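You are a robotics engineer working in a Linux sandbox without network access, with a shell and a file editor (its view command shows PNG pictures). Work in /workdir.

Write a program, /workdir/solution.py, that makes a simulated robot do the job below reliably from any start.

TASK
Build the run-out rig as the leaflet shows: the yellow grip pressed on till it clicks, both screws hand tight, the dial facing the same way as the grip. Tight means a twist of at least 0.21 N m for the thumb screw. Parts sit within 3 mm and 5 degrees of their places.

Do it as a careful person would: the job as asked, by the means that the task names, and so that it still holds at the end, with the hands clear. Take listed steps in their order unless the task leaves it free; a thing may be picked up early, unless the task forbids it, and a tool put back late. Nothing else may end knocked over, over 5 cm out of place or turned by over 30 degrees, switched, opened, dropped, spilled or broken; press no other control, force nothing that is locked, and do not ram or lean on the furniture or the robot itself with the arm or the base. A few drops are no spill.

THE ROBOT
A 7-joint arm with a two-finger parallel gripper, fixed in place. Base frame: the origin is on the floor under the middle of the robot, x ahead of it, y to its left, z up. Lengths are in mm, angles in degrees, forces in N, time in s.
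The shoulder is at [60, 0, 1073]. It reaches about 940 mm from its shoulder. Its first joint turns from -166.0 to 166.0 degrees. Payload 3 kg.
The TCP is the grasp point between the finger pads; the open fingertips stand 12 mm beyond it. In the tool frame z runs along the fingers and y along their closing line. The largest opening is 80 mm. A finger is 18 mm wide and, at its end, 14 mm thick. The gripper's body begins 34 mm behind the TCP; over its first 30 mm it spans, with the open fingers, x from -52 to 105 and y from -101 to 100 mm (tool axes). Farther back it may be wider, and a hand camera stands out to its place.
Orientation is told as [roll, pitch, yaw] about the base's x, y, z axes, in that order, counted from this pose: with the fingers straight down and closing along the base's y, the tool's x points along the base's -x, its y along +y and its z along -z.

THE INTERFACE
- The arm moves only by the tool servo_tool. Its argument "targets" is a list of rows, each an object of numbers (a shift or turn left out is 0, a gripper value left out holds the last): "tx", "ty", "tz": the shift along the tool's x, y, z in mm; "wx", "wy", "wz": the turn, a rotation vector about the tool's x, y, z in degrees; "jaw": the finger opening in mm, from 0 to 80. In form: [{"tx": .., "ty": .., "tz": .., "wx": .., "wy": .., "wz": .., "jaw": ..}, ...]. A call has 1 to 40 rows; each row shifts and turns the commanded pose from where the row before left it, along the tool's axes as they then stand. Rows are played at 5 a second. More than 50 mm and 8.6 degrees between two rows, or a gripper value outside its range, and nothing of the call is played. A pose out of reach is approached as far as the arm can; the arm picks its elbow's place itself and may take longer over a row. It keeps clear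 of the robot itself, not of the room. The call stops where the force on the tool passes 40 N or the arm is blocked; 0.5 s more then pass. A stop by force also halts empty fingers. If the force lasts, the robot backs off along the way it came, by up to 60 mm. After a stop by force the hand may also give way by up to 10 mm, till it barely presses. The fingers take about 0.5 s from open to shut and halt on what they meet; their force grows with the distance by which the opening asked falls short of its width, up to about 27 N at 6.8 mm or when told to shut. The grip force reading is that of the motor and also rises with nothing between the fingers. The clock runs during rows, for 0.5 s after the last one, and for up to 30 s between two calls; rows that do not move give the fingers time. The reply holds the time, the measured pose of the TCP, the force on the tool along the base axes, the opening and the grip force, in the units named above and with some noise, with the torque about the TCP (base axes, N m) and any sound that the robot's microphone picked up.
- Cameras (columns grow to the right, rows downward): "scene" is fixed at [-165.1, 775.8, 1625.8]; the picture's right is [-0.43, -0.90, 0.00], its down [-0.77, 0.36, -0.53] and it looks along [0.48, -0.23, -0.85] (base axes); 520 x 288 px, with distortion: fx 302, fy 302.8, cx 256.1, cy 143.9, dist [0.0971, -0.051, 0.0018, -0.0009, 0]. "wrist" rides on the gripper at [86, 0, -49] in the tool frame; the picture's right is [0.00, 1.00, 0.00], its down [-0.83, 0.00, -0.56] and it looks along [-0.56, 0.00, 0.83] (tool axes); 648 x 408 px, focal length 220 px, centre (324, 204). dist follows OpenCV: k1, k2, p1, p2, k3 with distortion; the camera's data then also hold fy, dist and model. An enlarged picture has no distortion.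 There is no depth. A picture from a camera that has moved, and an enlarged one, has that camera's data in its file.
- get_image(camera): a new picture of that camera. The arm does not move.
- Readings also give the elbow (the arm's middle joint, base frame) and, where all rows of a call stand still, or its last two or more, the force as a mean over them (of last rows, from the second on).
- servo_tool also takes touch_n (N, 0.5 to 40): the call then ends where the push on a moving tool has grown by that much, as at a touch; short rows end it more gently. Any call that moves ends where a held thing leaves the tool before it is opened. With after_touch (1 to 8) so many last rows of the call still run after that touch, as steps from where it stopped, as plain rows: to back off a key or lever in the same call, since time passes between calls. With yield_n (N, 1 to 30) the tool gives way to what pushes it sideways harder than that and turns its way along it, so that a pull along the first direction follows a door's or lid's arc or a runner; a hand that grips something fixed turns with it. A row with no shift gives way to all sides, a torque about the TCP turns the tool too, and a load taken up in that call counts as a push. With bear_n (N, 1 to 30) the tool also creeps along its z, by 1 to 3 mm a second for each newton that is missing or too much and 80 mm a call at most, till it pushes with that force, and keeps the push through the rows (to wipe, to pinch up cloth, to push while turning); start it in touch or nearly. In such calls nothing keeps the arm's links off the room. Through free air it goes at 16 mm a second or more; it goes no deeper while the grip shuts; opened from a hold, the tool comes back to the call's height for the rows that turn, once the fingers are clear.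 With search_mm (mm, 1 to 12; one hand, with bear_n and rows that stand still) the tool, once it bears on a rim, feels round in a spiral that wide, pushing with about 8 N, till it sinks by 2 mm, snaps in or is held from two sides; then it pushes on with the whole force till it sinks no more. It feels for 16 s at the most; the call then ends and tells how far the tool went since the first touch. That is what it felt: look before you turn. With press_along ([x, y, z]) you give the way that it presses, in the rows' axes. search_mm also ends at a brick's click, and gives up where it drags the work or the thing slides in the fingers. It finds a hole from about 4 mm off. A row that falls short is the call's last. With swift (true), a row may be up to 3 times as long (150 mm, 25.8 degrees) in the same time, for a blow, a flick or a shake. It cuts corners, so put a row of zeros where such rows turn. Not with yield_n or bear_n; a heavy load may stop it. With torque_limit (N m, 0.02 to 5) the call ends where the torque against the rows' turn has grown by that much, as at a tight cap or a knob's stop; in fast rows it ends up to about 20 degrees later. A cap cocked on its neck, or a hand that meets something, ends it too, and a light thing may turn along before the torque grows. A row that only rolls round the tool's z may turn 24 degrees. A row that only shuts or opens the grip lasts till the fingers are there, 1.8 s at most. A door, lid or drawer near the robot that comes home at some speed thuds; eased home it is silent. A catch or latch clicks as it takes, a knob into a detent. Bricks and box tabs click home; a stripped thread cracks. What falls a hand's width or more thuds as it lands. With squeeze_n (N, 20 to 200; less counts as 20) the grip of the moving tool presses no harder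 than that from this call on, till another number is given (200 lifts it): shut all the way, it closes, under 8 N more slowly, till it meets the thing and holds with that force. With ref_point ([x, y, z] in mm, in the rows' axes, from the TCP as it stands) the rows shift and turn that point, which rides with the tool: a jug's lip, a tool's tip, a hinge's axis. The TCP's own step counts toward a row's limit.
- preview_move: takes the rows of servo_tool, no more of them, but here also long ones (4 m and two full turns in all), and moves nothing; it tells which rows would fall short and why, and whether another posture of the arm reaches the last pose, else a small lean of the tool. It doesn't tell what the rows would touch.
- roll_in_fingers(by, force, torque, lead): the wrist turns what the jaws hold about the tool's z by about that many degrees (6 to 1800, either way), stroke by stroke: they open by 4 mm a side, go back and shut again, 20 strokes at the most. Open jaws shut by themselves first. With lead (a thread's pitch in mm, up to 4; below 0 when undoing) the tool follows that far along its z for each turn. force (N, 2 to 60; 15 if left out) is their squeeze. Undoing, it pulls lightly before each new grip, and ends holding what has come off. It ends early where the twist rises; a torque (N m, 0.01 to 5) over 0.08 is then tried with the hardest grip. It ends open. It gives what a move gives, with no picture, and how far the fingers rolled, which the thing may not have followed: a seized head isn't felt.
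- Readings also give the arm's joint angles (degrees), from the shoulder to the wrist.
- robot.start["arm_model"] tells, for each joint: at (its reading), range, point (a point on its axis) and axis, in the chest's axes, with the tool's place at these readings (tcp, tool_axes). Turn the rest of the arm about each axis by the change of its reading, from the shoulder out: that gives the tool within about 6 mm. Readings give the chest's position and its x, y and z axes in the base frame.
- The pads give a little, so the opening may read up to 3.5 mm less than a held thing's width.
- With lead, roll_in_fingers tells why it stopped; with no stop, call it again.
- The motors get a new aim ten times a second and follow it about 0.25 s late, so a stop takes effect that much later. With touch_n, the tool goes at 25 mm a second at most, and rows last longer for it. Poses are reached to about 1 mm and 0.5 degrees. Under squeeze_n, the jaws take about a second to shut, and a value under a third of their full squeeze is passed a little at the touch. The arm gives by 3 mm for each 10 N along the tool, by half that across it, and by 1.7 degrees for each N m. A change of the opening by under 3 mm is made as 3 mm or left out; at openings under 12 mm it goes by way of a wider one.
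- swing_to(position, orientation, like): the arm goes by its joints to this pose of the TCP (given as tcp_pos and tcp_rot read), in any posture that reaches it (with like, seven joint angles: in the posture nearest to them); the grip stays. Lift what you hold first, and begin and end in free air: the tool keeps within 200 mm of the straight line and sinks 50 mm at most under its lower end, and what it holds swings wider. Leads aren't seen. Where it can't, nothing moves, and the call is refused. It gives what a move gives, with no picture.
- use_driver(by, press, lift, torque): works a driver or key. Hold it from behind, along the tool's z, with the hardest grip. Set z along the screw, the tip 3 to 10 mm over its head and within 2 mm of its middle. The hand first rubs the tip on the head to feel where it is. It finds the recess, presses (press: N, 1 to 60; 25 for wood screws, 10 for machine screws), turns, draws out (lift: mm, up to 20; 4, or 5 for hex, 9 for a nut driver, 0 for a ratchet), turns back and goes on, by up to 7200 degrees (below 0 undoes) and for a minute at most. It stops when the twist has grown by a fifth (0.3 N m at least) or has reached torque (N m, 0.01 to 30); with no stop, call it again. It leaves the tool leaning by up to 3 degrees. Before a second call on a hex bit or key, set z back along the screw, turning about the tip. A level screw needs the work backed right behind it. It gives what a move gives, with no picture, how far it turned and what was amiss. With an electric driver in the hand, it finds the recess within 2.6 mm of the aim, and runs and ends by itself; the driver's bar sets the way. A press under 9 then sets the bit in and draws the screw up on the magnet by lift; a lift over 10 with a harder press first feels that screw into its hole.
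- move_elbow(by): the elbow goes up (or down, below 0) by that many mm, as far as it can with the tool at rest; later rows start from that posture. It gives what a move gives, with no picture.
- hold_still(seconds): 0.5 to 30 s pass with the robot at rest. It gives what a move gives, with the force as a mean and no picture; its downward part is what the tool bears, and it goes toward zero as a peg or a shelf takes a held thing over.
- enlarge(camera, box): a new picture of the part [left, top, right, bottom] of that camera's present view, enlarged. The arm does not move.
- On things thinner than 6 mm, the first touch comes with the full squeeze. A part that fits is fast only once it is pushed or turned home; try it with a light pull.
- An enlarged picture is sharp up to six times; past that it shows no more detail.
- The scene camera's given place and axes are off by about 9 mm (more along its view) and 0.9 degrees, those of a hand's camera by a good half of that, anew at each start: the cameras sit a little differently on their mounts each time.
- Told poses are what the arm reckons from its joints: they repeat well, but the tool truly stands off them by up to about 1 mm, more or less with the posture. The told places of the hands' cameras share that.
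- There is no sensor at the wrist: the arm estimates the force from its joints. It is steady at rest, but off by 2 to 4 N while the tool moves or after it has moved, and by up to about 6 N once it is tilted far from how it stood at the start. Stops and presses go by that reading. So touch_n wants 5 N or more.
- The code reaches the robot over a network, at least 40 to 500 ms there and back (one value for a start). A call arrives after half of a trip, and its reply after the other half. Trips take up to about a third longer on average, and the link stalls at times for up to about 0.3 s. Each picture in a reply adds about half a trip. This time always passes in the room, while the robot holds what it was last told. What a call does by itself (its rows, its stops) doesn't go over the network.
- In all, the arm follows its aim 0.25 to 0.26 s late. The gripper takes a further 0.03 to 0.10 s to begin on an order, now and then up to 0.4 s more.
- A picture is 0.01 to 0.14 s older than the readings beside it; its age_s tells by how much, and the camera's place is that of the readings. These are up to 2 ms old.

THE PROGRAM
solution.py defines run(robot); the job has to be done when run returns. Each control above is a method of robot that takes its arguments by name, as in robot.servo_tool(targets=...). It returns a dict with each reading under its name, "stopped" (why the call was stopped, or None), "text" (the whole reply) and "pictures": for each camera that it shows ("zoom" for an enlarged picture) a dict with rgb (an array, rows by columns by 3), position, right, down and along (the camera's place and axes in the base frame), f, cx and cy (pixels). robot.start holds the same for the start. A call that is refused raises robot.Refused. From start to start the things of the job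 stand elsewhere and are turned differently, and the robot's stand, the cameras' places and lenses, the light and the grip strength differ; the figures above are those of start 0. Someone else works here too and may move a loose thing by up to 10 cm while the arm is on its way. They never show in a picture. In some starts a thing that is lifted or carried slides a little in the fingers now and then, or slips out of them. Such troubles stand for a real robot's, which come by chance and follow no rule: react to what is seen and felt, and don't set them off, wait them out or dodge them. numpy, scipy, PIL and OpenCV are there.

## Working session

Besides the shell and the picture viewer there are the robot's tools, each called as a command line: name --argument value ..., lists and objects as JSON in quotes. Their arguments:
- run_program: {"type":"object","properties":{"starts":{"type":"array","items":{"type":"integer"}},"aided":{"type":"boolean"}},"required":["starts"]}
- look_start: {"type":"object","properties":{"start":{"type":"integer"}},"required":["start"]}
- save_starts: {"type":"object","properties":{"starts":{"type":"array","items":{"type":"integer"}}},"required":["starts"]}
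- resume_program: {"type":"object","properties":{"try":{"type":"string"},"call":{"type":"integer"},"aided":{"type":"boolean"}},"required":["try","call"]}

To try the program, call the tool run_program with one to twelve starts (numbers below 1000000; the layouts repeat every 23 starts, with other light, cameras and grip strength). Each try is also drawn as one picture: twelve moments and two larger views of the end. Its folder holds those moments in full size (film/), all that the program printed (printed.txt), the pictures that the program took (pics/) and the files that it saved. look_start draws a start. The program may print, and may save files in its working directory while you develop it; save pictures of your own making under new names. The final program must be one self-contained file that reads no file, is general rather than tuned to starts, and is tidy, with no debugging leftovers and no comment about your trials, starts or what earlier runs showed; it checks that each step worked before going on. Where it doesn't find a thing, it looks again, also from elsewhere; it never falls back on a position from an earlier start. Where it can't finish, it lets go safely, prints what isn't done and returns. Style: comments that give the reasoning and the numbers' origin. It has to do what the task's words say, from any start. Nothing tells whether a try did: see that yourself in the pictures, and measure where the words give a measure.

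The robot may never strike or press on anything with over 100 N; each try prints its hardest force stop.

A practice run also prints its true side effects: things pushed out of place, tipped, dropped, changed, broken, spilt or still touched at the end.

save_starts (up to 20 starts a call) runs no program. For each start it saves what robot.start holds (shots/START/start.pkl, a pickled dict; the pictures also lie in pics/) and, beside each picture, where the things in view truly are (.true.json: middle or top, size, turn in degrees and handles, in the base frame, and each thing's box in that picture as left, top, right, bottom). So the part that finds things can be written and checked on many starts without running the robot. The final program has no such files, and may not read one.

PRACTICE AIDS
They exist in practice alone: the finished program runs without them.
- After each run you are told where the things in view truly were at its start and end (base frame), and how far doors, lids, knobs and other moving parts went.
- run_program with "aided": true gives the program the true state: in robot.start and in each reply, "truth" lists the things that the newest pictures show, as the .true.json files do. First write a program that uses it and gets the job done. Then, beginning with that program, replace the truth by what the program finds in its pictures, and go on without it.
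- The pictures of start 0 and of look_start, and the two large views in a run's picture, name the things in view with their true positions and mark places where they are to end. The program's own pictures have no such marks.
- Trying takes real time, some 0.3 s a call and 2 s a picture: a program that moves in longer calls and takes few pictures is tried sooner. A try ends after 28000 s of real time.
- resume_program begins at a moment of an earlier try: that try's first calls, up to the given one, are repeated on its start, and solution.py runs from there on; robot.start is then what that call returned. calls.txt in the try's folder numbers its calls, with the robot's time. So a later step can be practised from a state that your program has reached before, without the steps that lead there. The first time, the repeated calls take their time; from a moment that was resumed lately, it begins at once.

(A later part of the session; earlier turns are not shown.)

```bash
cd /workdir; cat src/j_job.py
```

```text
# ---------------------------------------------------------------- the job

BAR_AXIS = PLATE + 18 + 6 * np.sqrt(2)      # a 12 mm bar in a square notch
BAR_BUTT = STOP_Y - 8
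PILLAR_FOOT = PLATE - 6
BRIDGE_TOP = PILLAR_FOOT + 52 + 12
SCREW_RUN = 5.0                             # from resting on its thread down to the bridge
# N m. Even a weak grip reaches the first twist; the second adds a margin as far as the fingers hold.
TIGHT, FIRM = 0.22, 0.33

# Where to try again if a part comes down on a rim, in mm across and along the closing line.
# The camera judges the first of these directions less well; the chamfers catch about 1 mm.
PECKS = [(0, 0), (1.4, 0), (-1.4, 0), (0, 1.3), (0, -1.3), (2.8, 0), (-2.8, 0),
         (1.5, 1.5), (-1.5, -1.5), (1.5, -1.5), (-1.5, 1.5)]


class Step:
    """A part and its seat on the base.

    depth is how far short of the seat the part may first touch something, rim how far short of
    it the close fit begins.
    """

    def __init__(self, name, kind, seat, rim, depth=None):
        self.name, self.kind, self.seat, self.rim = name, kind, seat, rim
        # The halts on the way in; they are closer for the grip, which needs their room on the table.
        self.marks = (depth or rim) + np.array([14, 10, 7, 4.5, 2.5]) * (0.7 if kind is GRIP else 1)


STEPS = [Step("rear vee block", VEE, shift(0, VEE_Y[0], PLATE), 9),
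         Step("front vee block", VEE, shift(0, VEE_Y[1], PLATE), 9),
         Step("end stop", STOP, shift(0, STOP_Y, PLATE), 9),
         Step("test bar", BAR, shift(0, BAR_BUTT - 3, BAR_AXIS) @ FACING_FRONT, 8, 18),
         Step("grip", GRIP, shift(0, BAR_BUTT - 134, BAR_AXIS) @ FACING_FRONT, 14, 18),
         Step("first pillar", PILLAR, shift(POST_X, POST_Y, PILLAR_FOOT), 6),
         Step("second pillar", PILLAR, shift(-POST_X, POST_Y, PILLAR_FOOT), 6),
         Step("bridge", BRIDGE, shift(0, POST_Y, BRIDGE_TOP - 12), 7),
         Step("first screw", SCREW, shift(POST_X, POST_Y, PILLAR_FOOT), 59, 64),
         Step("second screw", SCREW, shift(-POST_X, POST_Y, PILLAR_FOOT), 59, 64),
         Step("bush", BUSH, shift(0, POST_Y, BRIDGE_TOP - 11), 11),
         Step("dial", DIAL, shift(0, POST_Y, BRIDGE_TOP + 12 - 37), 23, 37)]


class Job:
    def __init__(self, robot):
        self.arm, self.scene = Arm(robot), Scene()
        self.look, self.planner = Lookout(self.arm, self.scene), Planner(self.arm.linkage, self.scene)
        self.base = self.scene.base
        self.fitted = {}        # the thing that each step has put in
        self.done = set()       # the other tasks that are finished
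        self.upset = False      # whether a setback has left the hand and the table in doubt

    # ------------------------------------------------------------ measuring

    def slides(self):
        """The likeliest poses of a part that has slid or swung far, yet is still between the pads."""
        arm, kind = self.arm, self.arm.load.kind
        now, tcp = arm.pose @ arm.load.pose, arm.pose[:3, 3]
        view = arm.close_up(carry(now, kind.corners), 30)
        offsets = np.mgrid[-36:37:2, 0:1, -36:37:2].reshape(3, -1).T @ arm.pose[:3, :3].T
        poses = [about(tcp, turn(arm.pose[:3, 1], swing)) @ now for swing in range(-60, 61, 4)]
        scores = np.array([([1, 0.3, 0] @ self.scene.scores(kind, T, offsets, [view], 1.5))
                           * kind.contains(carry(inv(T), tcp - offsets), 4) for T in poses])
        scores -= 1e-3 * np.linalg.norm(offsets, axis=1)
        for _ in range(8):
            k, i = np.unravel_index(scores.argmax(), scores.shape)
            scores[max(k - 1, 0):k + 2, np.linalg.norm(offsets - offsets[i], axis=1) < 5] = 0
            yield shift(*offsets[i]) @ poses[k]

    def measure_load(self):
        """Measures how the part sits in the fingers, between which it may have slid or swung."""
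        arm, load = self.arm, self.arm.load
        now, tcp = arm.pose @ load.pose, arm.pose[:3, 3]
        measure = partial(self.look.measure, load.kind, doubt=[1.5, 0.4, 1.5, 0.7, 2.5, 0.7],
                          blockers=self.scene.blockers(), axes=arm.pose, pivot=tcp)
        found = measure([shift(z=slide) @ about(tcp, turn(arm.pose[:3, 1], swing)) @ now
                         for slide, swing in [(0, 0), (-4, 0), (-8, 0), (4, 0), (0, 4), (0, -4)]])[0]
        if found.proof < 0.62:
            far = measure(list(self.slides()))[0]
            found = far if far.proof > max(0.5, found.proof + 0.04) else found
        # The bar may point at the camera and show few clean edges, but its vees forgive much.
        seen = found.proof > FAIR or (load.kind is BAR and found.support > 0.45)
        if not seen or abs(arm.width - load.width) > 2:
            raise Setback(f"the {load.kind.name} has shifted in the fingers")
        load.pose = inv(arm.pose) @ found.pose

    def measure_rig(self):
        """The base's pose as it appears from here: the arm's reckoning differs with its posture."""
        arm, pose = self.arm, self.base.pose
        carried = [(arm.load.kind, arm.pose @ arm.load.pose)] if arm.load else []
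        for thing in [self.base] + [t for t in self.scene.all(BRIDGE) if t.seat is not None]:
            seat = UP if thing is self.base else thing.seat
            found = self.look.measure(thing.kind, [pose @ seat], [1, 1, 0.4, 0.1, 0.1, 0.5],
                                      self.scene.blockers(thing) + carried)[0]
            if found.proof > FAIR:
                pose = found.pose @ inv(seat)
            elif found.count > 100:
                raise Setback(f"the {thing.kind.name} is no longer where it was")
        return pose

    def check(self, thing, step, goal):
        """Makes sure that a part sits in its seat, looking from elsewhere too if it seems not to."""
        kind, seat, views = thing.kind, inv(self.base.pose) @ thing.pose, []
        # The bar is free to slide lengthwise; the other parts can stick above their seats.
        out, doubt, play = (-Y, [0.8, 2.5, 0.8], 4) if kind is BAR else (Z, [0.8, 0.8, 2.5], 2.5)
        for attempt in range(3):
            if attempt:
                self.look.vantage(carry(thing.pose, kind.bulk), 150, views, [thing])
                goal = self.measure_rig() @ seat
            starts = [shift(*self.base.pose[:3, :3] @ out * gap) @ goal for gap in (0, 4, 8, -3)]
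            found, colour, view = self.look.measure(kind, starts, doubt + [2, 2, 2], self.scene.blockers(thing),
                                                    axes=self.base.pose)
            views.append(view)
            seen = found.proof > (FAIR if colour > 0.3 else SURE)
            if seen and near(found.pose @ shift(*kind.middle), goal @ shift(*kind.middle), play, 3.5):
                return
        thing.pose = found.pose if seen else None
        raise Setback(f"the {step.name} is not in its seat")

    # ------------------------------------------------------------ taking and leaving

    def grip(self, thing, tool, width, gap):
        """Comes down round a thing with that gap beside each finger, and shuts the fingers on it."""
        arm = self.arm
        arm.jaws(width + 2 * gap)
        aim = arm.home_in(tool, -Z, (45, 32, 22))
        if arm.move(aim, step=5, touch_n=8) and (arm.pose - tool)[2, 3] > 2.5:
            raise Setback(f"a finger has met something beside the {thing.kind.name}")
        arm.jaws(0)
        if abs(arm.width - width + 0.7) > 2.5:      # the pads give a little
            arm.jaws(width + 2 * gap)
            raise Setback(f"the {thing.kind.name} is not between the fingers")

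    def take(self, thing, plan):
        """Takes hold of a thing as planned; gives False if a close look calls for another plan."""
        arm, relief = self.arm, self.look.relief()
        hover = shift(z=70) @ thing.pose @ plan.grasp
        arm.jaws(80 if finger_room(relief, hover[None], 80, 8)[0] > 10 else plan.width + 5)
        arm.travel(hover, relief)
        self.look.confirm(thing)
        tool, relief = thing.pose @ plan.grasp, self.look.relief()
        (cost,), (gap,) = arm.linkage.cost(relief, tool[None], np.array([plan.width]))
        if np.isinf(cost):
            return False
        if not near(arm.pose, shift(z=70) @ tool, 10, 8):
            arm.travel(shift(z=70) @ tool, relief)
        self.grip(thing, tool, plan.width, gap)
        # The fingers centre and square the part; in their plane it stays where it lay.
        miss = to_six(inv(tool) @ arm.pose) * (1, 0, 1, 0, 1, 0)
        arm.load, thing.pose = Load(thing, inv(plan.grasp @ from_six(miss)), arm.width), None
        return True

    def tool_for(self, goal):
        """The tool pose that puts the held part at the goal; a round part is not spun for that."""
        load = self.arm.load
        if not load.kind.period:
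            now = self.arm.pose @ load.pose
            goal = frame(*(swing_onto(now[:3, 2], goal[:3, 2]) @ now)[:3, :3].T, goal[:3, 3])
        return goal @ inv(load.pose)

    def let_go(self, pose, opening):
        arm = self.arm
        arm.load.thing.pose, arm.load = pose, None
        arm.jaws(opening)
        arm.rise(70)
        if finger_room(self.look.relief(), arm.pose[None], 80, 8)[0] > 10:
            arm.jaws(80)        # out of the camera's way

    def lay_down(self, goal, opening):
        """Lays the held part down for a new grasp."""
        arm = self.arm
        arm.travel(shift(z=40) @ goal @ inv(arm.load.pose), self.look.relief())
        planned = self.tool_for(goal)
        with suppress(Setback):     # it is then laid down by touch alone
            self.measure_load()
        tool = self.tool_for(goal)
        # Whatever has slid, the fingers must not go lower than the table.
        tool[2, 3] += max(0, 1.5 - finger_room(Relief([]), tool[None], arm.width, 0)[0])
        if not arm.move(shift(z=8) @ tool, step=5, touch_n=8):
            arm.move(shift(z=-1) @ tool, step=1.5, touch_n=6)
        pose = tool @ arm.load.pose
        pose[2, 3] -= self.look.relief().room(pose[None], arm.load.kind.corners, 0)[0]
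        self.let_go(pose if near(tool, planned, 10, 10) else None, opening)

    def draw_bar(self, block):
        """Draws the bar most of the way out of its block; puts it back and gives False if the block comes along.

        The light block locks on a bar that leans away from its middle, and frees itself from one that
        leans towards it.
        """
        arm, start, hole = self.arm, self.arm.aim, (BAR_HOLE, 0, 30)
        leaning = about(carry(block.pose, (BAR_HOLE, 0, 17)), turn(block.pose[:3, 1], 1.5)) @ start
        arm.move(leaning, shift(*(20 * Z + 1.5 * block.pose[:3, 0])) @ leaning, step=3)
        found = self.look.measure(WHITE_BLOCK, [shift(z=h) @ block.pose for h in (0, 10, 20)], [2, 2, 3, 1, 2, 1],
                                  [(BAR, arm.pose @ arm.load.pose)], axes=block.pose)[0]
        if carry(found.pose - block.pose, hole)[2] < 7:
            return True
        arm.move(start, step=3, touch_n=10)
        self.let_go(block.pose @ shift(BAR_HOLE, 0, 4), 30)
        return False

    def drag(self, plan, riders):
        """Slides the held block aside over the table, with whatever stands in it."""
        arm, load = self.arm, self.arm.load
        before = arm.pose @ load.pose
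        arm.move(plan.goal @ inv(before) @ arm.aim, step=4)
        for rider in riders:
            rider.pose = arm.pose @ load.pose @ inv(before) @ rider.pose
        self.let_go(arm.pose @ load.pose, plan.release)

    # ------------------------------------------------------------ fitting

    def slide_in(self, step, tool, aim, way):
        """Lowers the held part into its seat; gives whether it is in far enough to be let go."""
        arm = self.arm
        for force in (10, 18):      # a chamfer takes the firmer push to draw the part aside
            gap = (tool - arm.pose)[:3, 3] @ way
            if gap < step.rim - 4 or not arm.move(shift(*(4 - step.rim) * way) @ aim, step=1.5, touch_n=force):
                arm.move(shift(*1.5 * way) @ aim, step=1.5 if step.rim < 20 else 3, touch_n=force)
            gap = (tool - arm.pose)[:3, 3] @ way
            if gap < 2:
                break
        return gap < step.rim - 3

    def press_on(self, step, tool, aim, way):
        """Presses the grip onto the bar till it clicks; gives whether it did.

        That takes about 12 N, at which the end stop leans back on its pins by 5 mm. From about
        17 N on it rides up off them, so the push grows by a millimetre at a time.
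        """
        arm, idle, clicked = self.arm, self.arm.force, False
        for ahead in [*range(-17, 0, 3), *range(0, 20)]:
            arm.move(shift(*ahead * way) @ aim, step=1.5, rest=1)
            past, push = (arm.pose - tool)[:3, 3] @ way, (idle - arm.force) @ way
            clicked = any(word in str(arm.reply.get("heard")) for word in ("snap", "click"))
            if clicked or past > 8 or (push > 7 and past < -5):
                break
        # Drawing back to the seat lets the stop stand upright again, with the bar just clear of it.
        for _ in range(4 if clicked else 0):
            past = (arm.pose - tool)[:3, 3] @ way + 0.3
            if past < 0.5:
                break
            ahead -= max(past, ahead - 3)
            arm.move(shift(*ahead * way) @ aim, step=1.5, rest=1)
        return clicked

    def fit_in(self, step, plan, seat):
        """Carries the held part to its seat and puts it in; gives the seat's pose as it appears there."""
        arm, load, relief = self.arm, self.arm.load, self.look.relief()
        way = self.base.pose[:3, 1] if step.kind is GRIP else -Z
        planned = plan.goal @ inv(load.pose)
        arm.travel(shift(*(18 * Z - step.marks[0] * way)) @ planned, relief)
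        self.measure_load()
        goal = self.measure_rig() @ seat
        for across, along in PECKS[:2 if step.kind is BAR else None]:      # a vee is hard to miss
            line = arm.pose[:3, 1]
            tool = self.tool_for(shift(*(across * np.cross(line, way) + along * line)) @ goal)
            if not near(tool, planned, 6, 4) and np.isinf(arm.linkage.cost(relief, tool[None], np.array([arm.width]))[0]):
                raise Setback(f"the {load.kind.name} has shifted too far in the fingers")
            aim = arm.home_in(tool, way, step.marks, load.pose[:3, 3])
            if (self.press_on if step.kind is GRIP else self.slide_in)(step, tool, aim, way):
                self.let_go(plan.goal, plan.release)
                return goal
            arm.move(shift(*-step.marks[0] * way) @ aim, step=5)
            self.measure_load()
        raise Setback(f"the {step.name} does not go in")

    def next_carry(self, step):
        """The thing to carry next for a step, and the plan; it may be a neighbour that is in the way."""
        kind, seat = step.kind, self.base.pose @ step.seat
        seats, run_up = [(seat, 0)], -step.marks[0] * self.base.pose[:3, 1] if kind is GRIP else None
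        if kind is DIAL:    # it may go in facing any way, at the price of being turned afterwards
            seats += [(seat @ turn(Z, a), 1.5) for a in range(20, 360, 20)]
        parts = sorted((t for t in self.scene.loose() if t.kind is kind), key=lambda t: t.distance(seat[:3, 3]))
        if not parts:
            raise Setback(f"the {step.name} is not found")
        for part in parts:
            riders = self.scene.riders(part)
            plan = self.planner.transfer(riders[0], []) if riders else self.planner.transfer(part, seats, run_up)
            if plan:
                return (riders or [part])[0], plan
        for part in parts:
            carry_away = self.planner.hindrance(part, seats, run_up)
            if carry_away:
                return carry_away
        raise Setback(f"no grasp reaches the {step.name}")

    def install(self, step):
        """Brings a part to its seat, with as many changes of grasp as that takes."""
        if self.base.pose is None:
            raise Setback("the base plate is not found")
        for _ in range(8):
            thing, plan = self.next_carry(step)
            riders = self.scene.riders(thing)
            holders = [t for t in self.scene.loose() if t.kind is WHITE_BLOCK and thing in self.scene.riders(t)]
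            if not self.take(thing, plan) or (thing.kind is BAR and holders and not self.draw_bar(*holders)):
                continue
            if thing.kind in HOLDERS:
                self.drag(plan, riders)
                continue
            if self.arm.rise(45, step=8):
                raise Setback(f"the {thing.kind.name} does not come up")
            if not plan.final:
                self.lay_down(plan.goal, plan.release)
                continue
            seat = inv(self.base.pose) @ plan.goal
            goal = self.fit_in(step, plan, seat)
            if step.kind is not GRIP:       # its click is its proof; it then moves with the bar
                self.check(thing, step, goal)
            thing.seat, self.fitted[step] = seat, thing
            return
        raise Setback(f"no way was found to carry the {step.name}")

    # ------------------------------------------------------------ working on fitted parts

    def go_over(self, thing, grasps, width, swing):
        """Goes over a fitted part for a grasp that can swing round it; gives the grasp and the base's pose."""
        grasp = self.planner.twist(thing, grasps, width, swing)
        if grasp is None:
            raise Setback(f"no grasp reaches the {thing.kind.name}")
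        self.arm.jaws(80)
        self.arm.travel(shift(z=65) @ thing.pose @ grasp, self.look.relief())
        return grasp, self.measure_rig()

    def recheck(self, step):
        """Checks a part that was fitted earlier; if it has left its seat, its step is due again."""
        thing = self.fitted[step]
        self.look.vantage(carry(thing.pose, thing.kind.bulk), 150, [], [thing])
        goal = self.measure_rig() @ thing.seat
        try:
            self.check(thing, step, goal)
        except Setback:
            thing.seat = None
            del self.fitted[step]
            raise

    def settle_bar(self):
        """Slides the bar by its grip till it lies just clear of the end stop."""
        arm, grip = self.arm, self.fitted[STEPS[4]]
        grasps = [T @ shift(z=9) @ turn(Y, tilt) @ TOOL_DOWN for T in GRIP.twins(UP) for tilt in range(0, 360, 10)]
        for _ in range(4):
            self.look.vantage(carry(grip.pose, GRIP.bulk), 150, [], [grip])
            rig = self.measure_rig()
            seat, way = rig @ grip.seat, rig[:3, 1]
            found = self.look.measure(GRIP, [shift(*way * d) @ seat for d in (0, -4, 4, -8, -12, -16, -20)],
                                      [0.8, 3, 0.5, 0.5, 0.5, 0.5], self.scene.blockers(grip), axes=rig)[0]
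            short = (seat - found.pose)[:3, 3] @ way
            if found.proof < FAIR:
                raise Setback("the grip is not seen on the bar")
            if -1 < short < 1.8:
                return
            grip.pose = self.base.pose @ inv(rig) @ found.pose
            grasp, there = self.go_over(grip, grasps, 30, (0, 0))
            self.grip(grip, there @ inv(rig) @ found.pose @ grasp, 30, 8)
            arm.move(shift(*way * (short - 0.3)) @ arm.aim, step=1.5, touch_n=6)
            grip.pose = self.base.pose @ grip.seat
            arm.jaws(46)
            arm.rise(65)
        raise Setback("the bar does not come to lie at the end stop")

    def tighten(self, step):
        """Runs a screw down and tightens it, holding its head from above."""
        arm, screw = self.arm, self.fitted[step]
        # At this height the fingertips stay 4 mm over the bridge when the screw is home.
        grasps = [shift(z=85) @ turn(Z, a) @ TOOL_DOWN for a in range(0, 360, 20)]
        grasp, rig = self.go_over(screw, grasps, 28, (-110, 110))
        found = self.look.measure(SCREW, [rig @ screw.seat @ shift(z=-d) for d in (0, 3, 5)], [0.5, 0.5, 2, 0.5, 0.5, 0.5],
                                  self.scene.blockers(screw))[0]
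        self.grip(screw, shift(z=np.clip((found.pose - rig @ screw.seat)[2, 3], -5, 0)) @ rig @ screw.seat @ grasp, 28, 8)
        for _ in range(4):      # the thread's pitch is 1 mm
            stopped = arm.read(arm.robot.roll_in_fingers(by=900, lead=1, torque=TIGHT))
            if stopped:
                break
        tight = "torque asked" in str(stopped)
        if tight:
            arm.read(arm.robot.roll_in_fingers(by=40, lead=1, torque=FIRM))
        arm.jaws(44)
        arm.rise(65)
        if not tight:
            raise Setback(f"the {step.name} has not come tight ({stopped})")
        arm.jaws(80)
        screw.pose = self.base.pose @ screw.seat @ shift(z=-SCREW_RUN)
        self.check(screw, step, self.measure_rig() @ screw.seat @ shift(z=-SCREW_RUN))
        screw.seat = screw.seat @ shift(z=-SCREW_RUN)

    def face_dial(self):
        """Turns the dial in its bush till it faces the way of the grip."""
        arm, dial = self.arm, self.fitted[STEPS[-1]]
        # Across the bezel, 7 mm over its middle, so that the palm clears the dial's cap.
        grasps = [shift(0, -4, 78) @ turn(Z, a) @ TOOL_DOWN for a in (90, -90)]
        for _ in range(6):
            swing = -heading(dial.seat[:3, 0])
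            if self.planner.twist(dial, grasps, 56, (0, swing)) is None:
                swing /= 2      # the wrist hasn't the range for all of it at once
            grasp, rig = self.go_over(dial, grasps, 56, (0, swing))
            found = self.look.measure(DIAL, [rig @ dial.seat @ turn(Z, a) for a in (0, -10, 10)],
                                      [0.8, 0.8, 1, 1, 1, 8], self.scene.blockers(dial))[0]
            if found.proof < FAIR:
                raise Setback("the dial is not seen in its bush")
            facing = heading((inv(rig) @ found.pose)[:3, 0])
            if abs(facing) < 2:
                return
            swing += (heading(dial.seat[:3, 0]) - facing + 180) % 360 - 180
            pose = rig @ STEPS[-1].seat @ turn(Z, facing)
            self.grip(dial, pose @ grasp, 56, 8)
            start, axis = arm.aim, pose[:3, 3] + (arm.aim - arm.pose)[:3, 3]
            arm.move(*[about(axis, turn(Z, a)) @ start for a in np.linspace(0, swing, 2 + int(abs(swing) / 7))[1:]])
            dial.seat = STEPS[-1].seat @ turn(Z, facing - rotvec(inv(start) @ arm.pose)[2])
            dial.pose = self.base.pose @ dial.seat
            arm.jaws(72)
            arm.rise(65)
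        raise Setback("the dial does not come to face the front")

    # ------------------------------------------------------------ the whole

    def clear_hand(self):
        """Draws the hand up, and lays down whatever it holds."""
        arm = self.arm
        if arm.pose[2, 3] < TABLE + 220:
            arm.rise(60)
        if arm.load:
            goal = self.planner.resting_place(arm.load.thing, arm.load.pose, arm.width)
            if goal is None:    # as it is, then, with its lowest point on the table
                goal = arm.pose @ arm.load.pose
                corners = carry(goal, arm.load.kind.corners)
                goal = shift(*self.planner.free_spot(arm.load.thing) - [*corners.mean(0)[:2], corners[:, 2].min()]) @ goal
            self.lay_down(goal, arm.width + 18)

    def tasks(self):
        """What there is to do, in the leaflet's order, as (name, step or None, action)."""
        tasks = [("finding the parts", None, self.look.take_stock)]
        for step in STEPS:
            tasks.append((f"fitting the {step.name}", step, partial(self.install, step)))
            if step.kind is GRIP:
                tasks += [("checking the end stop", None, partial(self.recheck, STEPS[2])),
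                          ("laying the bar at its stop", None, self.settle_bar)]
            if step is STEPS[9]:
                tasks += [(f"tightening the {s.name}", None, partial(self.tighten, s)) for s in STEPS[8:10]]
        return tasks + [("turning the dial to the front", None, self.face_dial),
                        ("making sure that the bar is still at its stop", None, self.settle_bar)]

    def build(self):
        """Works through the tasks, starting afresh after a setback; gives those that are left undone."""
        setbacks = Counter()
        while True:
            left = [task for task in self.tasks() if task[0] not in self.done and task[1] not in self.fitted]
            if not left or setbacks[left[0][0]] >= 6:
                return [name for name, _, _ in left]
            name, step, action = left[0]
            try:
                if self.upset:
                    self.clear_hand()
                    if self.done:
                        self.look.refresh(wide=setbacks[name] > 1)
                self.upset = False
                action()
                if step is None:
                    self.done.add(name)
            except Exception as setback:     # whatever went wrong, the hand is then cleared safely
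                print(f"Setback in {name}: {setback}.")
                setbacks[name] += 1
                self.upset = True


def run(robot):
    job = Job(robot)
    left = job.build()
    try:
        job.clear_hand()
    except Exception as setback:
        print(f"Setback in clearing the hand: {setback}.")
    print("Not done: " + ", ".join(left) + "." if left else "The rig is built.")
```

```bash
cd /workdir; cat dev/log.py dev/h0.py dev/h5.py dev/build.py dev/lg.sh dev/sub.py dev/fits.py dev/tools.py
```

```text
import pickle,base64,time,functools
np.set_printoptions(precision=1,suppress=True,linewidth=200)
LOG=open('log.txt','w'); CALLS=[0]; T0=time.time()
def say(*a): print(f'[{CALLS[0]}]',*a,file=LOG,flush=True)
_print=print
class Spy:
    def __init__(s,r): s.r=r; s.start=r.start; s.Refused=r.Refused
    def __getattr__(s,n):
        def f(**k):
            CALLS[0]+=1; rep=getattr(s.r,n)(**k)
            if 'tcp_pos' in rep:
                extra=[l for l in rep['text'].split('\n') if not l.split(':')[0] in ('clock','tcp_pos','tcp_rot','force','mean force','torque','width','grasp_force','joint angles','elbow','chest position','chest axes') and not l.startswith(('joints allow','stops so far'))]
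                ex='|'.join(extra).replace("the force on the tool changed by as much as was asked; the commanded pose now lies on the row's line, as far along as the tool got",'TOUCH')
                say('      .',n[:5],len(k.get('targets',[])),*[f'{a}={b:.3g}' for a,b in k.items() if a not in('targets','like','position','orientation')],'t',rep['clock'],'p',rep['tcp_pos'],'F',rep['force'],'w',rep['width'],ex[:400])
            return rep
        return f
_init=Arm.__init__
def init(s,robot): _init(s,Spy(robot))
Arm.__init__=init
_read=Arm.read
def read(s,reply,aims=()):
    r=_read(s,reply,aims)
    if len(aims)==1:
        lag=to_six(inv(aims[0])@s.pose)
        if np.abs(lag[:3]).max()>3 or np.abs(lag[3:]).max()>1: say('      . lag',lag,'q',s.joints.round())
    return r
Arm.read=read
def save(name,job):
    arm,scene=job.arm,job.scene
    pickle.dump(dict(fix=arm.mount_fix,tones=scene.tones,outline=scene.outline,things=[(t.pose,t.seat) for t in scene.things],call=CALLS[0],
        done=job.done,fitted={STEPS.index(k):scene.things.index(t) for k,t in job.fitted.items()}),open(f'{name}.pkl','wb')); say('SAVED',name,f'real {time.time()-T0:.0f} cpu {time.process_time():.0f}')
def restore(job):
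    arm,scene=job.arm,job.scene
    d=pickle.loads(base64.b64decode(STATE)); arm.mount_fix=d['fix']; scene.tones=d['tones']; scene.outline=d['outline']; CALLS[0]=d['call']
    for t,(p,s) in zip(scene.things,d['things']): t.pose,t.seat=p,s
    job.done=d.get('done',set()); job.fitted={STEPS[k]:scene.things[i] for k,i in d.get('fitted',{}).items()}
def show(view,items,tag='',blockers=()):
    im=view.rgb[:,:,::-1].copy()
    for shape,T in items:
        for u,v in view.edges(shape,T,blockers)[1]: cv2.circle(im,(int(round(u*16)),int(round(v*16))),10,(255,0,255),-1,cv2.LINE_AA,4)
    cv2.putText(im,f'{CALLS[0]} {tag}',(4,396),0,.7,(0,255,255),2); cv2.imwrite(f'o{CALLS[0]:03d}.jpg',im)
    pickle.dump((cv2.imencode('.jpg',view.rgb[:,:,::-1],[1,96])[1],view.pose,view.f,view.centre,getattr(view,'tool',None),[(k.name,T) for k,T in items],[(k.name,T) for k,T in list(blockers)+view.blockers]),open(f'v{CALLS[0]:03d}.pkl','wb'))
_measure=Lookout.measure
def measure(s,kind,starts,doubt,blockers,**o):
    f,c,v=_measure(s,kind,starts,doubt,blockers,**o); A=o.get('axes',starts[0]); piv=o.get('pivot',carry(starts[0],kind.middle))
    L=frame(*A[:3,:3].T,piv); show(v,[(kind,f.pose)],f'{kind.name} {f.proof:.2f} {c:.2f}',blockers)
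    say('  measure','held' if 'pivot' in o else '',kind.name,f'pf {f.proof:.2f} n {f.count} col {c:.2f}',to_six(inv(L)@f.pose@inv(starts[0])@L)); return f,c,v
Lookout.measure=measure
_confirm=Lookout.confirm
def confirm(s,thing):
    cu=s.arm.close_up; last=[]; m0=thing.middle
    def flush():
        if last and thing.pose is not None:
            n,v=last.pop(); m,f=s.scene.rate(thing,[thing.pose],[v])[0]; c=CALLS[0]; CALLS[0]=n
            show(v,[(thing.kind,thing.pose)],f'confirm {m:.2f} {f.proof:.2f}',s.scene.blockers(thing)); say('  confirm',thing.kind.name,f'merit {m:.2f} pf {f.proof:.2f} n {f.count}',thing.middle-m0,thing.pose[:3,2]); CALLS[0]=c
        elif last: n,v=last.pop(); show(v,[(thing.kind,P0)],'lost',s.scene.blockers(thing))
    def close_up(*a):
        flush(); v=cu(*a); last.append((CALLS[0],v)); return v
    s.arm.close_up=close_up; P0=thing.pose
    try: return _confirm(s,thing)
    finally: del s.arm.close_up; flush()
Lookout.confirm=confirm
_place=Lookout.place
def place(s,thing,views):
    r=_place(s,thing,views)
    if r: m,f=s.scene.rate(thing,[thing.pose],views)[0]
    say('  place',thing.kind.name,(thing.middle.round().tolist(),thing.pose[:3,2].round(1).tolist(),f'{m:.2f} {f.proof:.2f}') if r else 'NOT FOUND'); return r
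Lookout.place=place
def trace(cls,name,fmt):
    old=getattr(cls,name)
    def f(s,*a,**k):
        t=time.process_time(); r=old(s,*a,**k); say(' ',name,*fmt(s,r,*a),f'cpu {time.process_time()-t:.1f}'); return r
    setattr(cls,name,f)
trace(Job,'next_carry',lambda s,r,step:(step.name,r[0].kind.name,f'cost {r[1].cost:.1f} final {r[1].final} w {r[1].width} rel {r[1].release} tilts {angle((r[0].pose@r[1].grasp)[:3,2],-Z):.0f} {angle((r[1].goal@r[1].grasp)[:3,2],-Z):.0f} goal',r[1].goal[:3,3]))
trace(Job,'grip',lambda s,r,thing,tool,width,gap:(f'w {s.arm.width} of {width} gap {gap}',to_six(inv(tool)@s.arm.pose)))
trace(Arm,'home_in',lambda s,r,goal,way,marks,tip=(0,0,0):('miss',carry(s.pose,tip)-carry(goal,tip)+marks[-1]*way,'q',s.joints.round()))
for n in('slide_in','press_on'): trace(Job,n,lambda s,r,step,tool,aim,way:(r,f'gap {(tool-s.arm.pose)[:3,3]@way:.1f}',(s.arm.pose-tool)[:3,3]))
trace(Lookout,'calibrate',lambda s,r:(to_six(s.arm.mount_fix),))
_sb=Setback.__init__
def sb(s,*a): _sb(s,*a); say('SETBACK',*a)
Setback.__init__=sb

import traceback
_tasks=Job.tasks; SKIP=[]
def tasks(s):
    def wrap(i,name,act):
        def f():
            say('=====',name)
            try: act()
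            except Setback: raise
            except Exception: say('CRASH',traceback.format_exc()); raise
            if name.split()[0]!='fitting': s.done.add(name)
            save(f't{i:02d}',s)
        return f
    return [(n,st,wrap(i,n,a)) for i,(n,st,a) in enumerate(_tasks(s)) if not any(k in n for k in SKIP)]
Job.tasks=tasks
_run=run
SKIP+=['tightening']
# usage: build.py [harness.py] [state.pkl] : concatenates src (+ a practice harness, + a saved state) into solution.py
import glob,sys,base64
s=''.join(open(f).read() for f in sorted(glob.glob('/workdir/src/[a-z]_*.py')))
if len(sys.argv)>1:
    st=base64.b64encode(open(sys.argv[2],'rb').read()).decode() if len(sys.argv)>2 else ''
    s+=f'\n\nSTATE="{st}"\n'+open('/workdir/dev/log.py').read()+open(sys.argv[1]).read()
compile(s,'solution.py','exec'); open('/workdir/solution.py','w').write(s)
#!/bin/bash
# lg.sh RUN [from] [to] : filtered log
sed "s/stops so far[^|]*|\?//" runs/$1/log.txt | awk -F'[][]' -v a=${2:-0} -v b=${3:-99999} '$2>=a && $2<=b' | grep -v '\. servo [0-9]* t .* w [0-9.]* $' | grep -v 'touch_n=10 t .* w [0-9.]* $' | grep -v '\. enlar' | grep -v '\. lag' | sed 's/ cpu [0-9.]*$//; s/  */ /g' | cut -c1-200
def sub(p,a,b,n=1):
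    p=p if '/' in p else [f for f in __import__('glob').glob('/workdir/src/*.py') if f.split('/')[-1].startswith(p+'_')][0]
    s=open(p).read(); assert s.count(a)>=1,(p,a); open(p,'w').write(s.replace(a,b) if n==0 else s.replace(a,b,n))
def cut(p,a,b,new):
    p=p if '/' in p else [f for f in __import__('glob').glob('/workdir/src/*.py') if f.split('/')[-1].startswith(p+'_')][0]
    s=open(p).read(); i=s.index(a); j=s.index(b,i); open(p,'w').write(s[:i]+new+s[j:])
# dataset of saved close-ups: loadv(file) -> view, kind, pose, blockers
exec(open('/workdir/dev/tools.py').read())
KINDS={k.name:k for k in (BASE,LEAFLET,WHITE_BLOCK,BLACK_BLOCK,VEE,STOP,BAR,GRIP,PILLAR,BRIDGE,SCREW,BUSH,DIAL,FINGER)}
def loadv(f):
    jpg,pose,fl,c,tool,items,bl=pickle.load(open(f,'rb'))
    v=View(dict(rgb=cv2.imdecode(jpg,1)[:,:,::-1],right=pose[:3,0],down=pose[:3,1],along=pose[:3,2],position=pose[:3,3],f=fl,cx=c[0]+.5,cy=c[1]+.5)); v.tool=tool; v.file=f
    v.blockers=[(FINGER,T) for n,T in bl if n=='finger']
    return v,KINDS[items[0][0]],items[0][1],[(KINDS[n],T) for n,T in bl if n!='finger']
def tags(run):
    out={}
    for l in open(f'/workdir/runs/{run}/log.txt'):
        w=l.split()
        if len(w)>2 and w[1] in('measure','confirm'): out[int(w[0][1:-1])]='held' if w[2]=='held' else w[1]
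    return out
import glob, json, os, sys, pickle
for _f in sorted(glob.glob('/workdir/src/[a-y]_*.py')): exec(compile(open(_f).read(), _f, 'exec'))
np.set_printoptions(precision=2, suppress=True, linewidth=170)
def load(f, fix=np.eye(4)):
    c={a:(np.array(b) if isinstance(b,list) else b) for a,b in json.load(open(f[:-3]+'json')).items()}
    c['rgb']=cv2.imread(f)[:,:,::-1]; v=View(c,fix); v.file=f; return v
def pics(run, kind='zoom'): return sorted(glob.glob(f'/workdir/runs/{run}/pics/*_{kind}.png'))
def overlay(view, items, k=2, crop=None):
    im=cv2.resize(view.rgb[:,:,::-1],None,fx=k,fy=k,interpolation=cv2.INTER_CUBIC)
    for shape,T in items:
        _,px,_=view.edges(shape,T)
        for u,v in (px+.5)*k-.5: cv2.circle(im,(int(round(u*16)),int(round(v*16))),14,(255,0,255),-1,cv2.LINE_AA,4)
    return im
def sheet(ims, cols, out='/workdir/pics/m.png'):
    H=max(i.shape[0] for i in ims); W=max(i.shape[1] for i in ims); rows=(len(ims)+cols-1)//cols
    M=np.zeros((rows*H,cols*W,3),np.uint8)
    for k,im in enumerate(ims): M[k//cols*H:k//cols*H+im.shape[0],k%cols*W:k%cols*W+im.shape[1]]=im
    cv2.imwrite(out,M)
def rectify(view, T, x0,x1,y0,y1, k=10, grid=5):
    xs=x0+(np.arange(int((x1-x0)*k))+.5)/k; ys=y1-(np.arange(int((y1-y0)*k))+.5)/k
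    P=np.stack([*np.meshgrid(xs,ys),np.zeros((len(ys),len(xs)))],-1)
    im=cv2.remap(view.rgb[:,:,::-1].copy(),view.project(carry(T,P)).astype(np.float32),None,cv2.INTER_CUBIC)
    if grid:
        for x in np.arange(np.ceil(x0/grid)*grid,x1,grid):
            for y in np.arange(np.ceil(y0/grid)*grid,y1,grid):
                cv2.circle(im,(int((x-x0)*k),int((y1-y)*k)),2 if x==0 or y==0 else 1,(255,0,255),-1)
            if x%(2*grid)==0: cv2.putText(im,f'{x:.0f}',(int((x-x0)*k)-6,10),0,.35,(0,255,255),1)
        for y in np.arange(np.ceil(y0/grid)*grid,y1,grid):
            if y%(2*grid)==0: cv2.putText(im,f'{y:.0f}',(0,int((y1-y)*k)+4),0,.35,(0,255,255),1)
    return im
def truth(run): 
    d={}
    for t in json.load(open(f'/workdir/runs/{run}/truth0.json')): d[(t['name'],tuple(t['centre']))]=t
    return list(d.values())
RUNS=[f'010_start{s}' for s in (0,1,2,26,4,5,6,7,8,32)]+[f'011_start{s}' for s in range(10,18)]
NAMES={'rig base':BASE,'vee block':VEE,'end stop':STOP,'test bar':BAR,'bridge pillar':PILLAR,'gauge bridge':BRIDGE,'brass bush':BUSH,'dial gauge':DIAL,'turning grip':GRIP,'thumb screw':SCREW,'dial block':BLACK_BLOCK,'pillar block':WHITE_BLOCK,'leaflet':LEAFLET}
def survey(run):
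    log=json.load(open(f'/workdir/runs/{run}/log.json')); V=[load(f) for f in pics(run)]
    return [v for v,l in zip(V,log) if l[0]=='s'],[v for v,l in zip(V,log) if l[0]=='c']
def calibrated(run):
    S,C=survey(run); d=pickle.load(open(f'/tmp/scene_{run}.pkl','rb')); sc=Scene(); sc.tones,sc.outline,fix=d[-3:]
    for v in S+C: v.pose=v.told@fix
    return S,C,sc,d[:-3]
```

```bash
cd /workdir; dev/lg.sh 025_start37 18 140 | cut -c1-170 | head -90; ls runs/025_start37 | head -80 | tr '\n' ' '; cat /tmp/conf.py | head -40
```

```text
[27] calibrate [ 0.5 -0.8 -6.5 -0.1 -0.4 -0.4]
[27] place leaflet ([780.0, 578.0, 872.0], [0.0, -0.0, 1.0], '1.33 0.84')
[27] place white block ([435.0, 605.0, 756.0], [-0.0, -0.0, 1.0], '1.44 0.90')
[27] place black block ([718.0, 283.0, 760.0], [-0.0, -0.0, 1.0], '1.47 0.89')
[27] place bridge ([519.0, 240.0, 745.0], [0.0, -0.0, 1.0], '1.39 0.89')
[27] place dial ([772.0, 340.0, 750.0], [-1.0, 0.1, -0.0], '1.23 0.64')
[27] place end stop ([105.0, 520.0, 759.0], [0.0, -0.0, 1.0], '1.36 0.80')
[27] place grip ([81.0, 610.0, 750.0], [-0.0, 0.0, 1.0], '1.32 0.78')
[27] place bush ([170.0, 614.0, 751.0], [-0.0, -0.0, 1.0], '1.31 0.74')
[27] place pillar ([478.0, 266.0, 769.0], [-0.0, 0.0, 1.0], '1.28 0.69')
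[27] place pillar ([249.0, 649.0, 769.0], [-0.0, -0.0, 1.0], '1.22 0.61')
[27] place test bar ([379.0, 656.0, 819.0], [-0.0, -0.0, 1.0], '1.03 0.51')
[27] place vee block ([186.0, 447.0, 756.0], [-0.0, 0.0, 1.0], '1.36 0.71')
[27] place vee block ([445.0, 486.0, 757.0], [-0.0, -0.0, 1.0], '1.29 0.72')
[27] place thumb screw ([838.0, 182.0, 749.0], [0.8, -0.5, 0.1], '1.26 0.58')
[27] place thumb screw ([670.0, 178.0, 749.0], [-0.9, -0.3, 0.1], '1.25 0.65')
[27] SAVED t00 real 178
[27] ===== fitting the rear vee block
[27] next_carry rear vee block vee block cost 0.0 final True w 40 rel 58.0 tilts 0 0 goal [551.7 437.3 759.9]
[30] confirm vee block merit 1.29 pf 0.84 n 210 [-0. -0.5 -0.2] [-0. -0. 1.]
[34] home_in miss [ 0.2 0.3 -0. ] q [ 18. 45. 34. 108. -39. 39. -126.]
[35] . servo 5 touch_n=8 t 120.4 p [445.1, 486.0, 758.5] F [0.3, -0.4, 1.5] w 57.9 
[36] grip w 39.8 of 40 gap 9.0 [-0.1 -0.1 0.6 -0.1 -0.1 0.5]
[38] . servo 37 t 131.9 p [549.9, 438.4, 818.1] F [-1.1, 0.3, 0.4] w 0.0 stopped in row 36: the held thing left the tool; the commanded pose is now the measured one
[38] SETBACK the vee block has slipped out of the fingers
[41] . swing 0 t 141.6 p [8.1, 446.4, 1100.1] F [-0.8, 0.5, 0.9] w 0.0 
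[46] . swing 0 t 150.8 p [480.0, 158.9, 1099.4] F [-2.2, 1.3, 2.7] w 0.0 
[57] place vee block NOT FOUND
[57] ===== fitting the rear vee block
[57] next_carry rear vee block vee block cost 0.1 final True w 40 rel 58.0 tilts 9 9 goal [551.7 437.3 759.9]
[60] confirm vee block merit 1.26 pf 0.76 n 210 [ 0.7 -0.5 0.1] [-0. -0. 1.]
[64] home_in miss [ 0.3 -0.2 0.1] q [ 70. 23. 4. 138. -18. 26. -31.]
[65] . servo 5 touch_n=8 t 209.4 p [187.7, 446.2, 759.6] F [-0.9, 0.5, 2.7] w 57.9 
[66] grip w 39.8 of 40 gap 9.0 [ 0.8 -0.6 -0.4 0.1 -0.1 0. ]
[69] measure held vee block pf 0.85 n 165 col 0.82 [-0.4 -0.3 -0.3 -0.2 -0.6 0. ]
[70] measure base pf 0.60 n 455 col 0.52 [ 0.1 -0.5 -0.6 -0. -0.1 -0. ]
[71] . servo 3 touch_n=10 t 221.6 p [552.7, 438.4, 815.5] F [-0.6, 0.6, 1.5] w 39.8 stopped in row 2: TOUCH
[71] SETBACK the hand has met something
[74] measure held vee block pf 0.84 n 167 col 0.33 [ 0.1 -0.1 0.1 0.2 -0.4 -0.2]
[75] . servo 7 touch_n=8 t 230.7 p [328.2, 438.8, 767.2] F [-0.7, 0.8, 0.1] w 39.8 
[76] . servo 6 touch_n=6 t 232.7 p [328.4, 439.2, 759.7] F [-1.6, -0.6, 4.3] w 39.8 
[81] . swing 0 t 244.1 p [7.7, 446.3, 1099.2] F [-0.4, -0.5, 1.1] w 79.8 
[86] . swing 0 t 253.2 p [480.2, 158.5, 1099.8] F [-3.2, -0.2, 0.3] w 79.8 
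[102] . swing 0 t 284.7 p [104.7, 404.8, 1097.4] F [-1.3, 1.4, 1.6] w 79.8 
[107] . swing 0 t 294.3 p [459.0, -79.8, 1097.3] F [0.0, 1.3, 2.1] w 79.8 
[121] place vee block ([465.0, 224.0, 770.0], [-1.0, -0.3, 0.0], '0.97 0.37')
[121] ===== fitting the rear vee block
[121] next_carry rear vee block vee block cost 0.0 final True w 40 rel 58.0 tilts 0 0 goal [551.7 437.3 759.9]
[124] confirm vee block merit 1.29 pf 0.86 n 210 [ 0.4 -0.7 -0. ] [0. 0. 1.]
[128] home_in miss [ 0. 0.3 -0.5] q [ 6. 41. 48. 128. -57. 35. -133.]
[129] . servo 5 touch_n=8 t 366.3 p [330.0, 439.2, 759.7] F [0.2, 0.9, 2.9] w 57.8 
[130] grip w 39.8 of 40 gap 9.0 [-0.6 0. -0.7 0.1 0.2 0.1]
[133] measure held vee block pf 0.80 n 180 col 0.89 [-0.5 -0.3 -0.6 -0.1 -0.4 -0.1]
[134] measure base pf 0.63 n 516 col 0.44 [-0. 0.1 -0.8 -0. -0. 0.1]
[135] . servo 3 touch_n=10 t 381.6 p [552.2, 438.9, 813.7] F [-1.3, 0.6, 2.1] w 39.8 stopped in row 3: TOUCH
[135] SETBACK the hand has met something
[138] measure held vee block pf 0.79 n 182 col 0.24 [ 0.2 -0. 0. -0. 0.3 0. ]
[139] . servo 7 touch_n=8 t 390.1 p [330.0, 439.8, 767.2] F [0.0, 0.0, -0.3] w 39.8 
[140] . servo 6 touch_n=6 t 392.1 p [329.7, 439.9, 759.5] F [-0.1, 1.3, 2.4] w 39.8 
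calls.txt film film.png log.txt o030.jpg o060.jpg o069.jpg o070.jpg o074.jpg o124.jpg o133.jpg o134.jpg o138.jpg o188.jpg o197.jpg o198.jpg o202.jpg o252.jpg o261.jpg o262.jpg o266.jpg o316.jpg o325.jpg o326.jpg pics printed.txt solution.py t00.pkl v030.pkl v060.pkl v069.pkl v070.pkl v074.pkl v124.pkl v133.pkl v134.pkl v138.pkl v188.pkl v197.pkl v198.pkl v202.pkl v252.pkl v261.pkl v262.pkl v266.pkl v316.pkl v325.pkl v326.pkl exec(open('/workdir/dev/fits.py').read())
import time
def scene_for(run,bl):
    d=pickle.load(open(f'/workdir/runs/{run}/t00.pkl','rb')); sc=Scene(); sc.tones,sc.outline=d['tones'],d['outline']
    for k,T in bl: [t for t in sc.all(k) if t.pose is None][0].pose=T
    return sc
ims=[]
for a in sys.argv[2:]:
    run,ns=a.split(':'); ns=[int(n) for n in ns.split(',')] if ns else [n for n,t in tags(run).items() if t=='confirm']
    for n in ns:
        v,k,T,bl=loadv(f'/workdir/runs/{run}/v{n:03d}.pkl'); sc=scene_for(run,bl); th=[t for t in sc.all(k) if t.pose is None][0]; th.pose=T; t0=time.time()
        m,f=sc.rate(th,[T,sc.narrow(k,T,[v],5)],[v])[0]
        rv=sc.rate(th,[f.pose@about(k.middle,OVER)],[v])+sc.search(th,[v],True); rv=ranked(rv)
        b,r=rv[0]; d=np.linalg.norm(carry(r.pose,k.middle)-carry(f.pose,k.middle)); an=angle(r.pose[:3,2],f.pose[:3,2])
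        oth=[x for x,g in rv if np.linalg.norm(carry(g.pose,k.middle)-carry(r.pose,k.middle))>4 or angle(r.pose[:3,2],g.pose[:3,2])>20]
        print(run[4:],n,k.name,f'{m:.2f} {f.proof:.2f} | {b:.2f} {r.proof:.2f} d{d:.0f} a{an:.0f} | next {oth[0] if oth else 0:.2f}  {time.time()-t0:.0f}s',flush=True)
        ims.append(cv2.resize(overlay(v,[(k,r.pose if b>m+.06 else f.pose)],1),None,fx=.6,fy=.6,interpolation=cv2.INTER_AREA))
sheet(ims,4,sys.argv[1])
```

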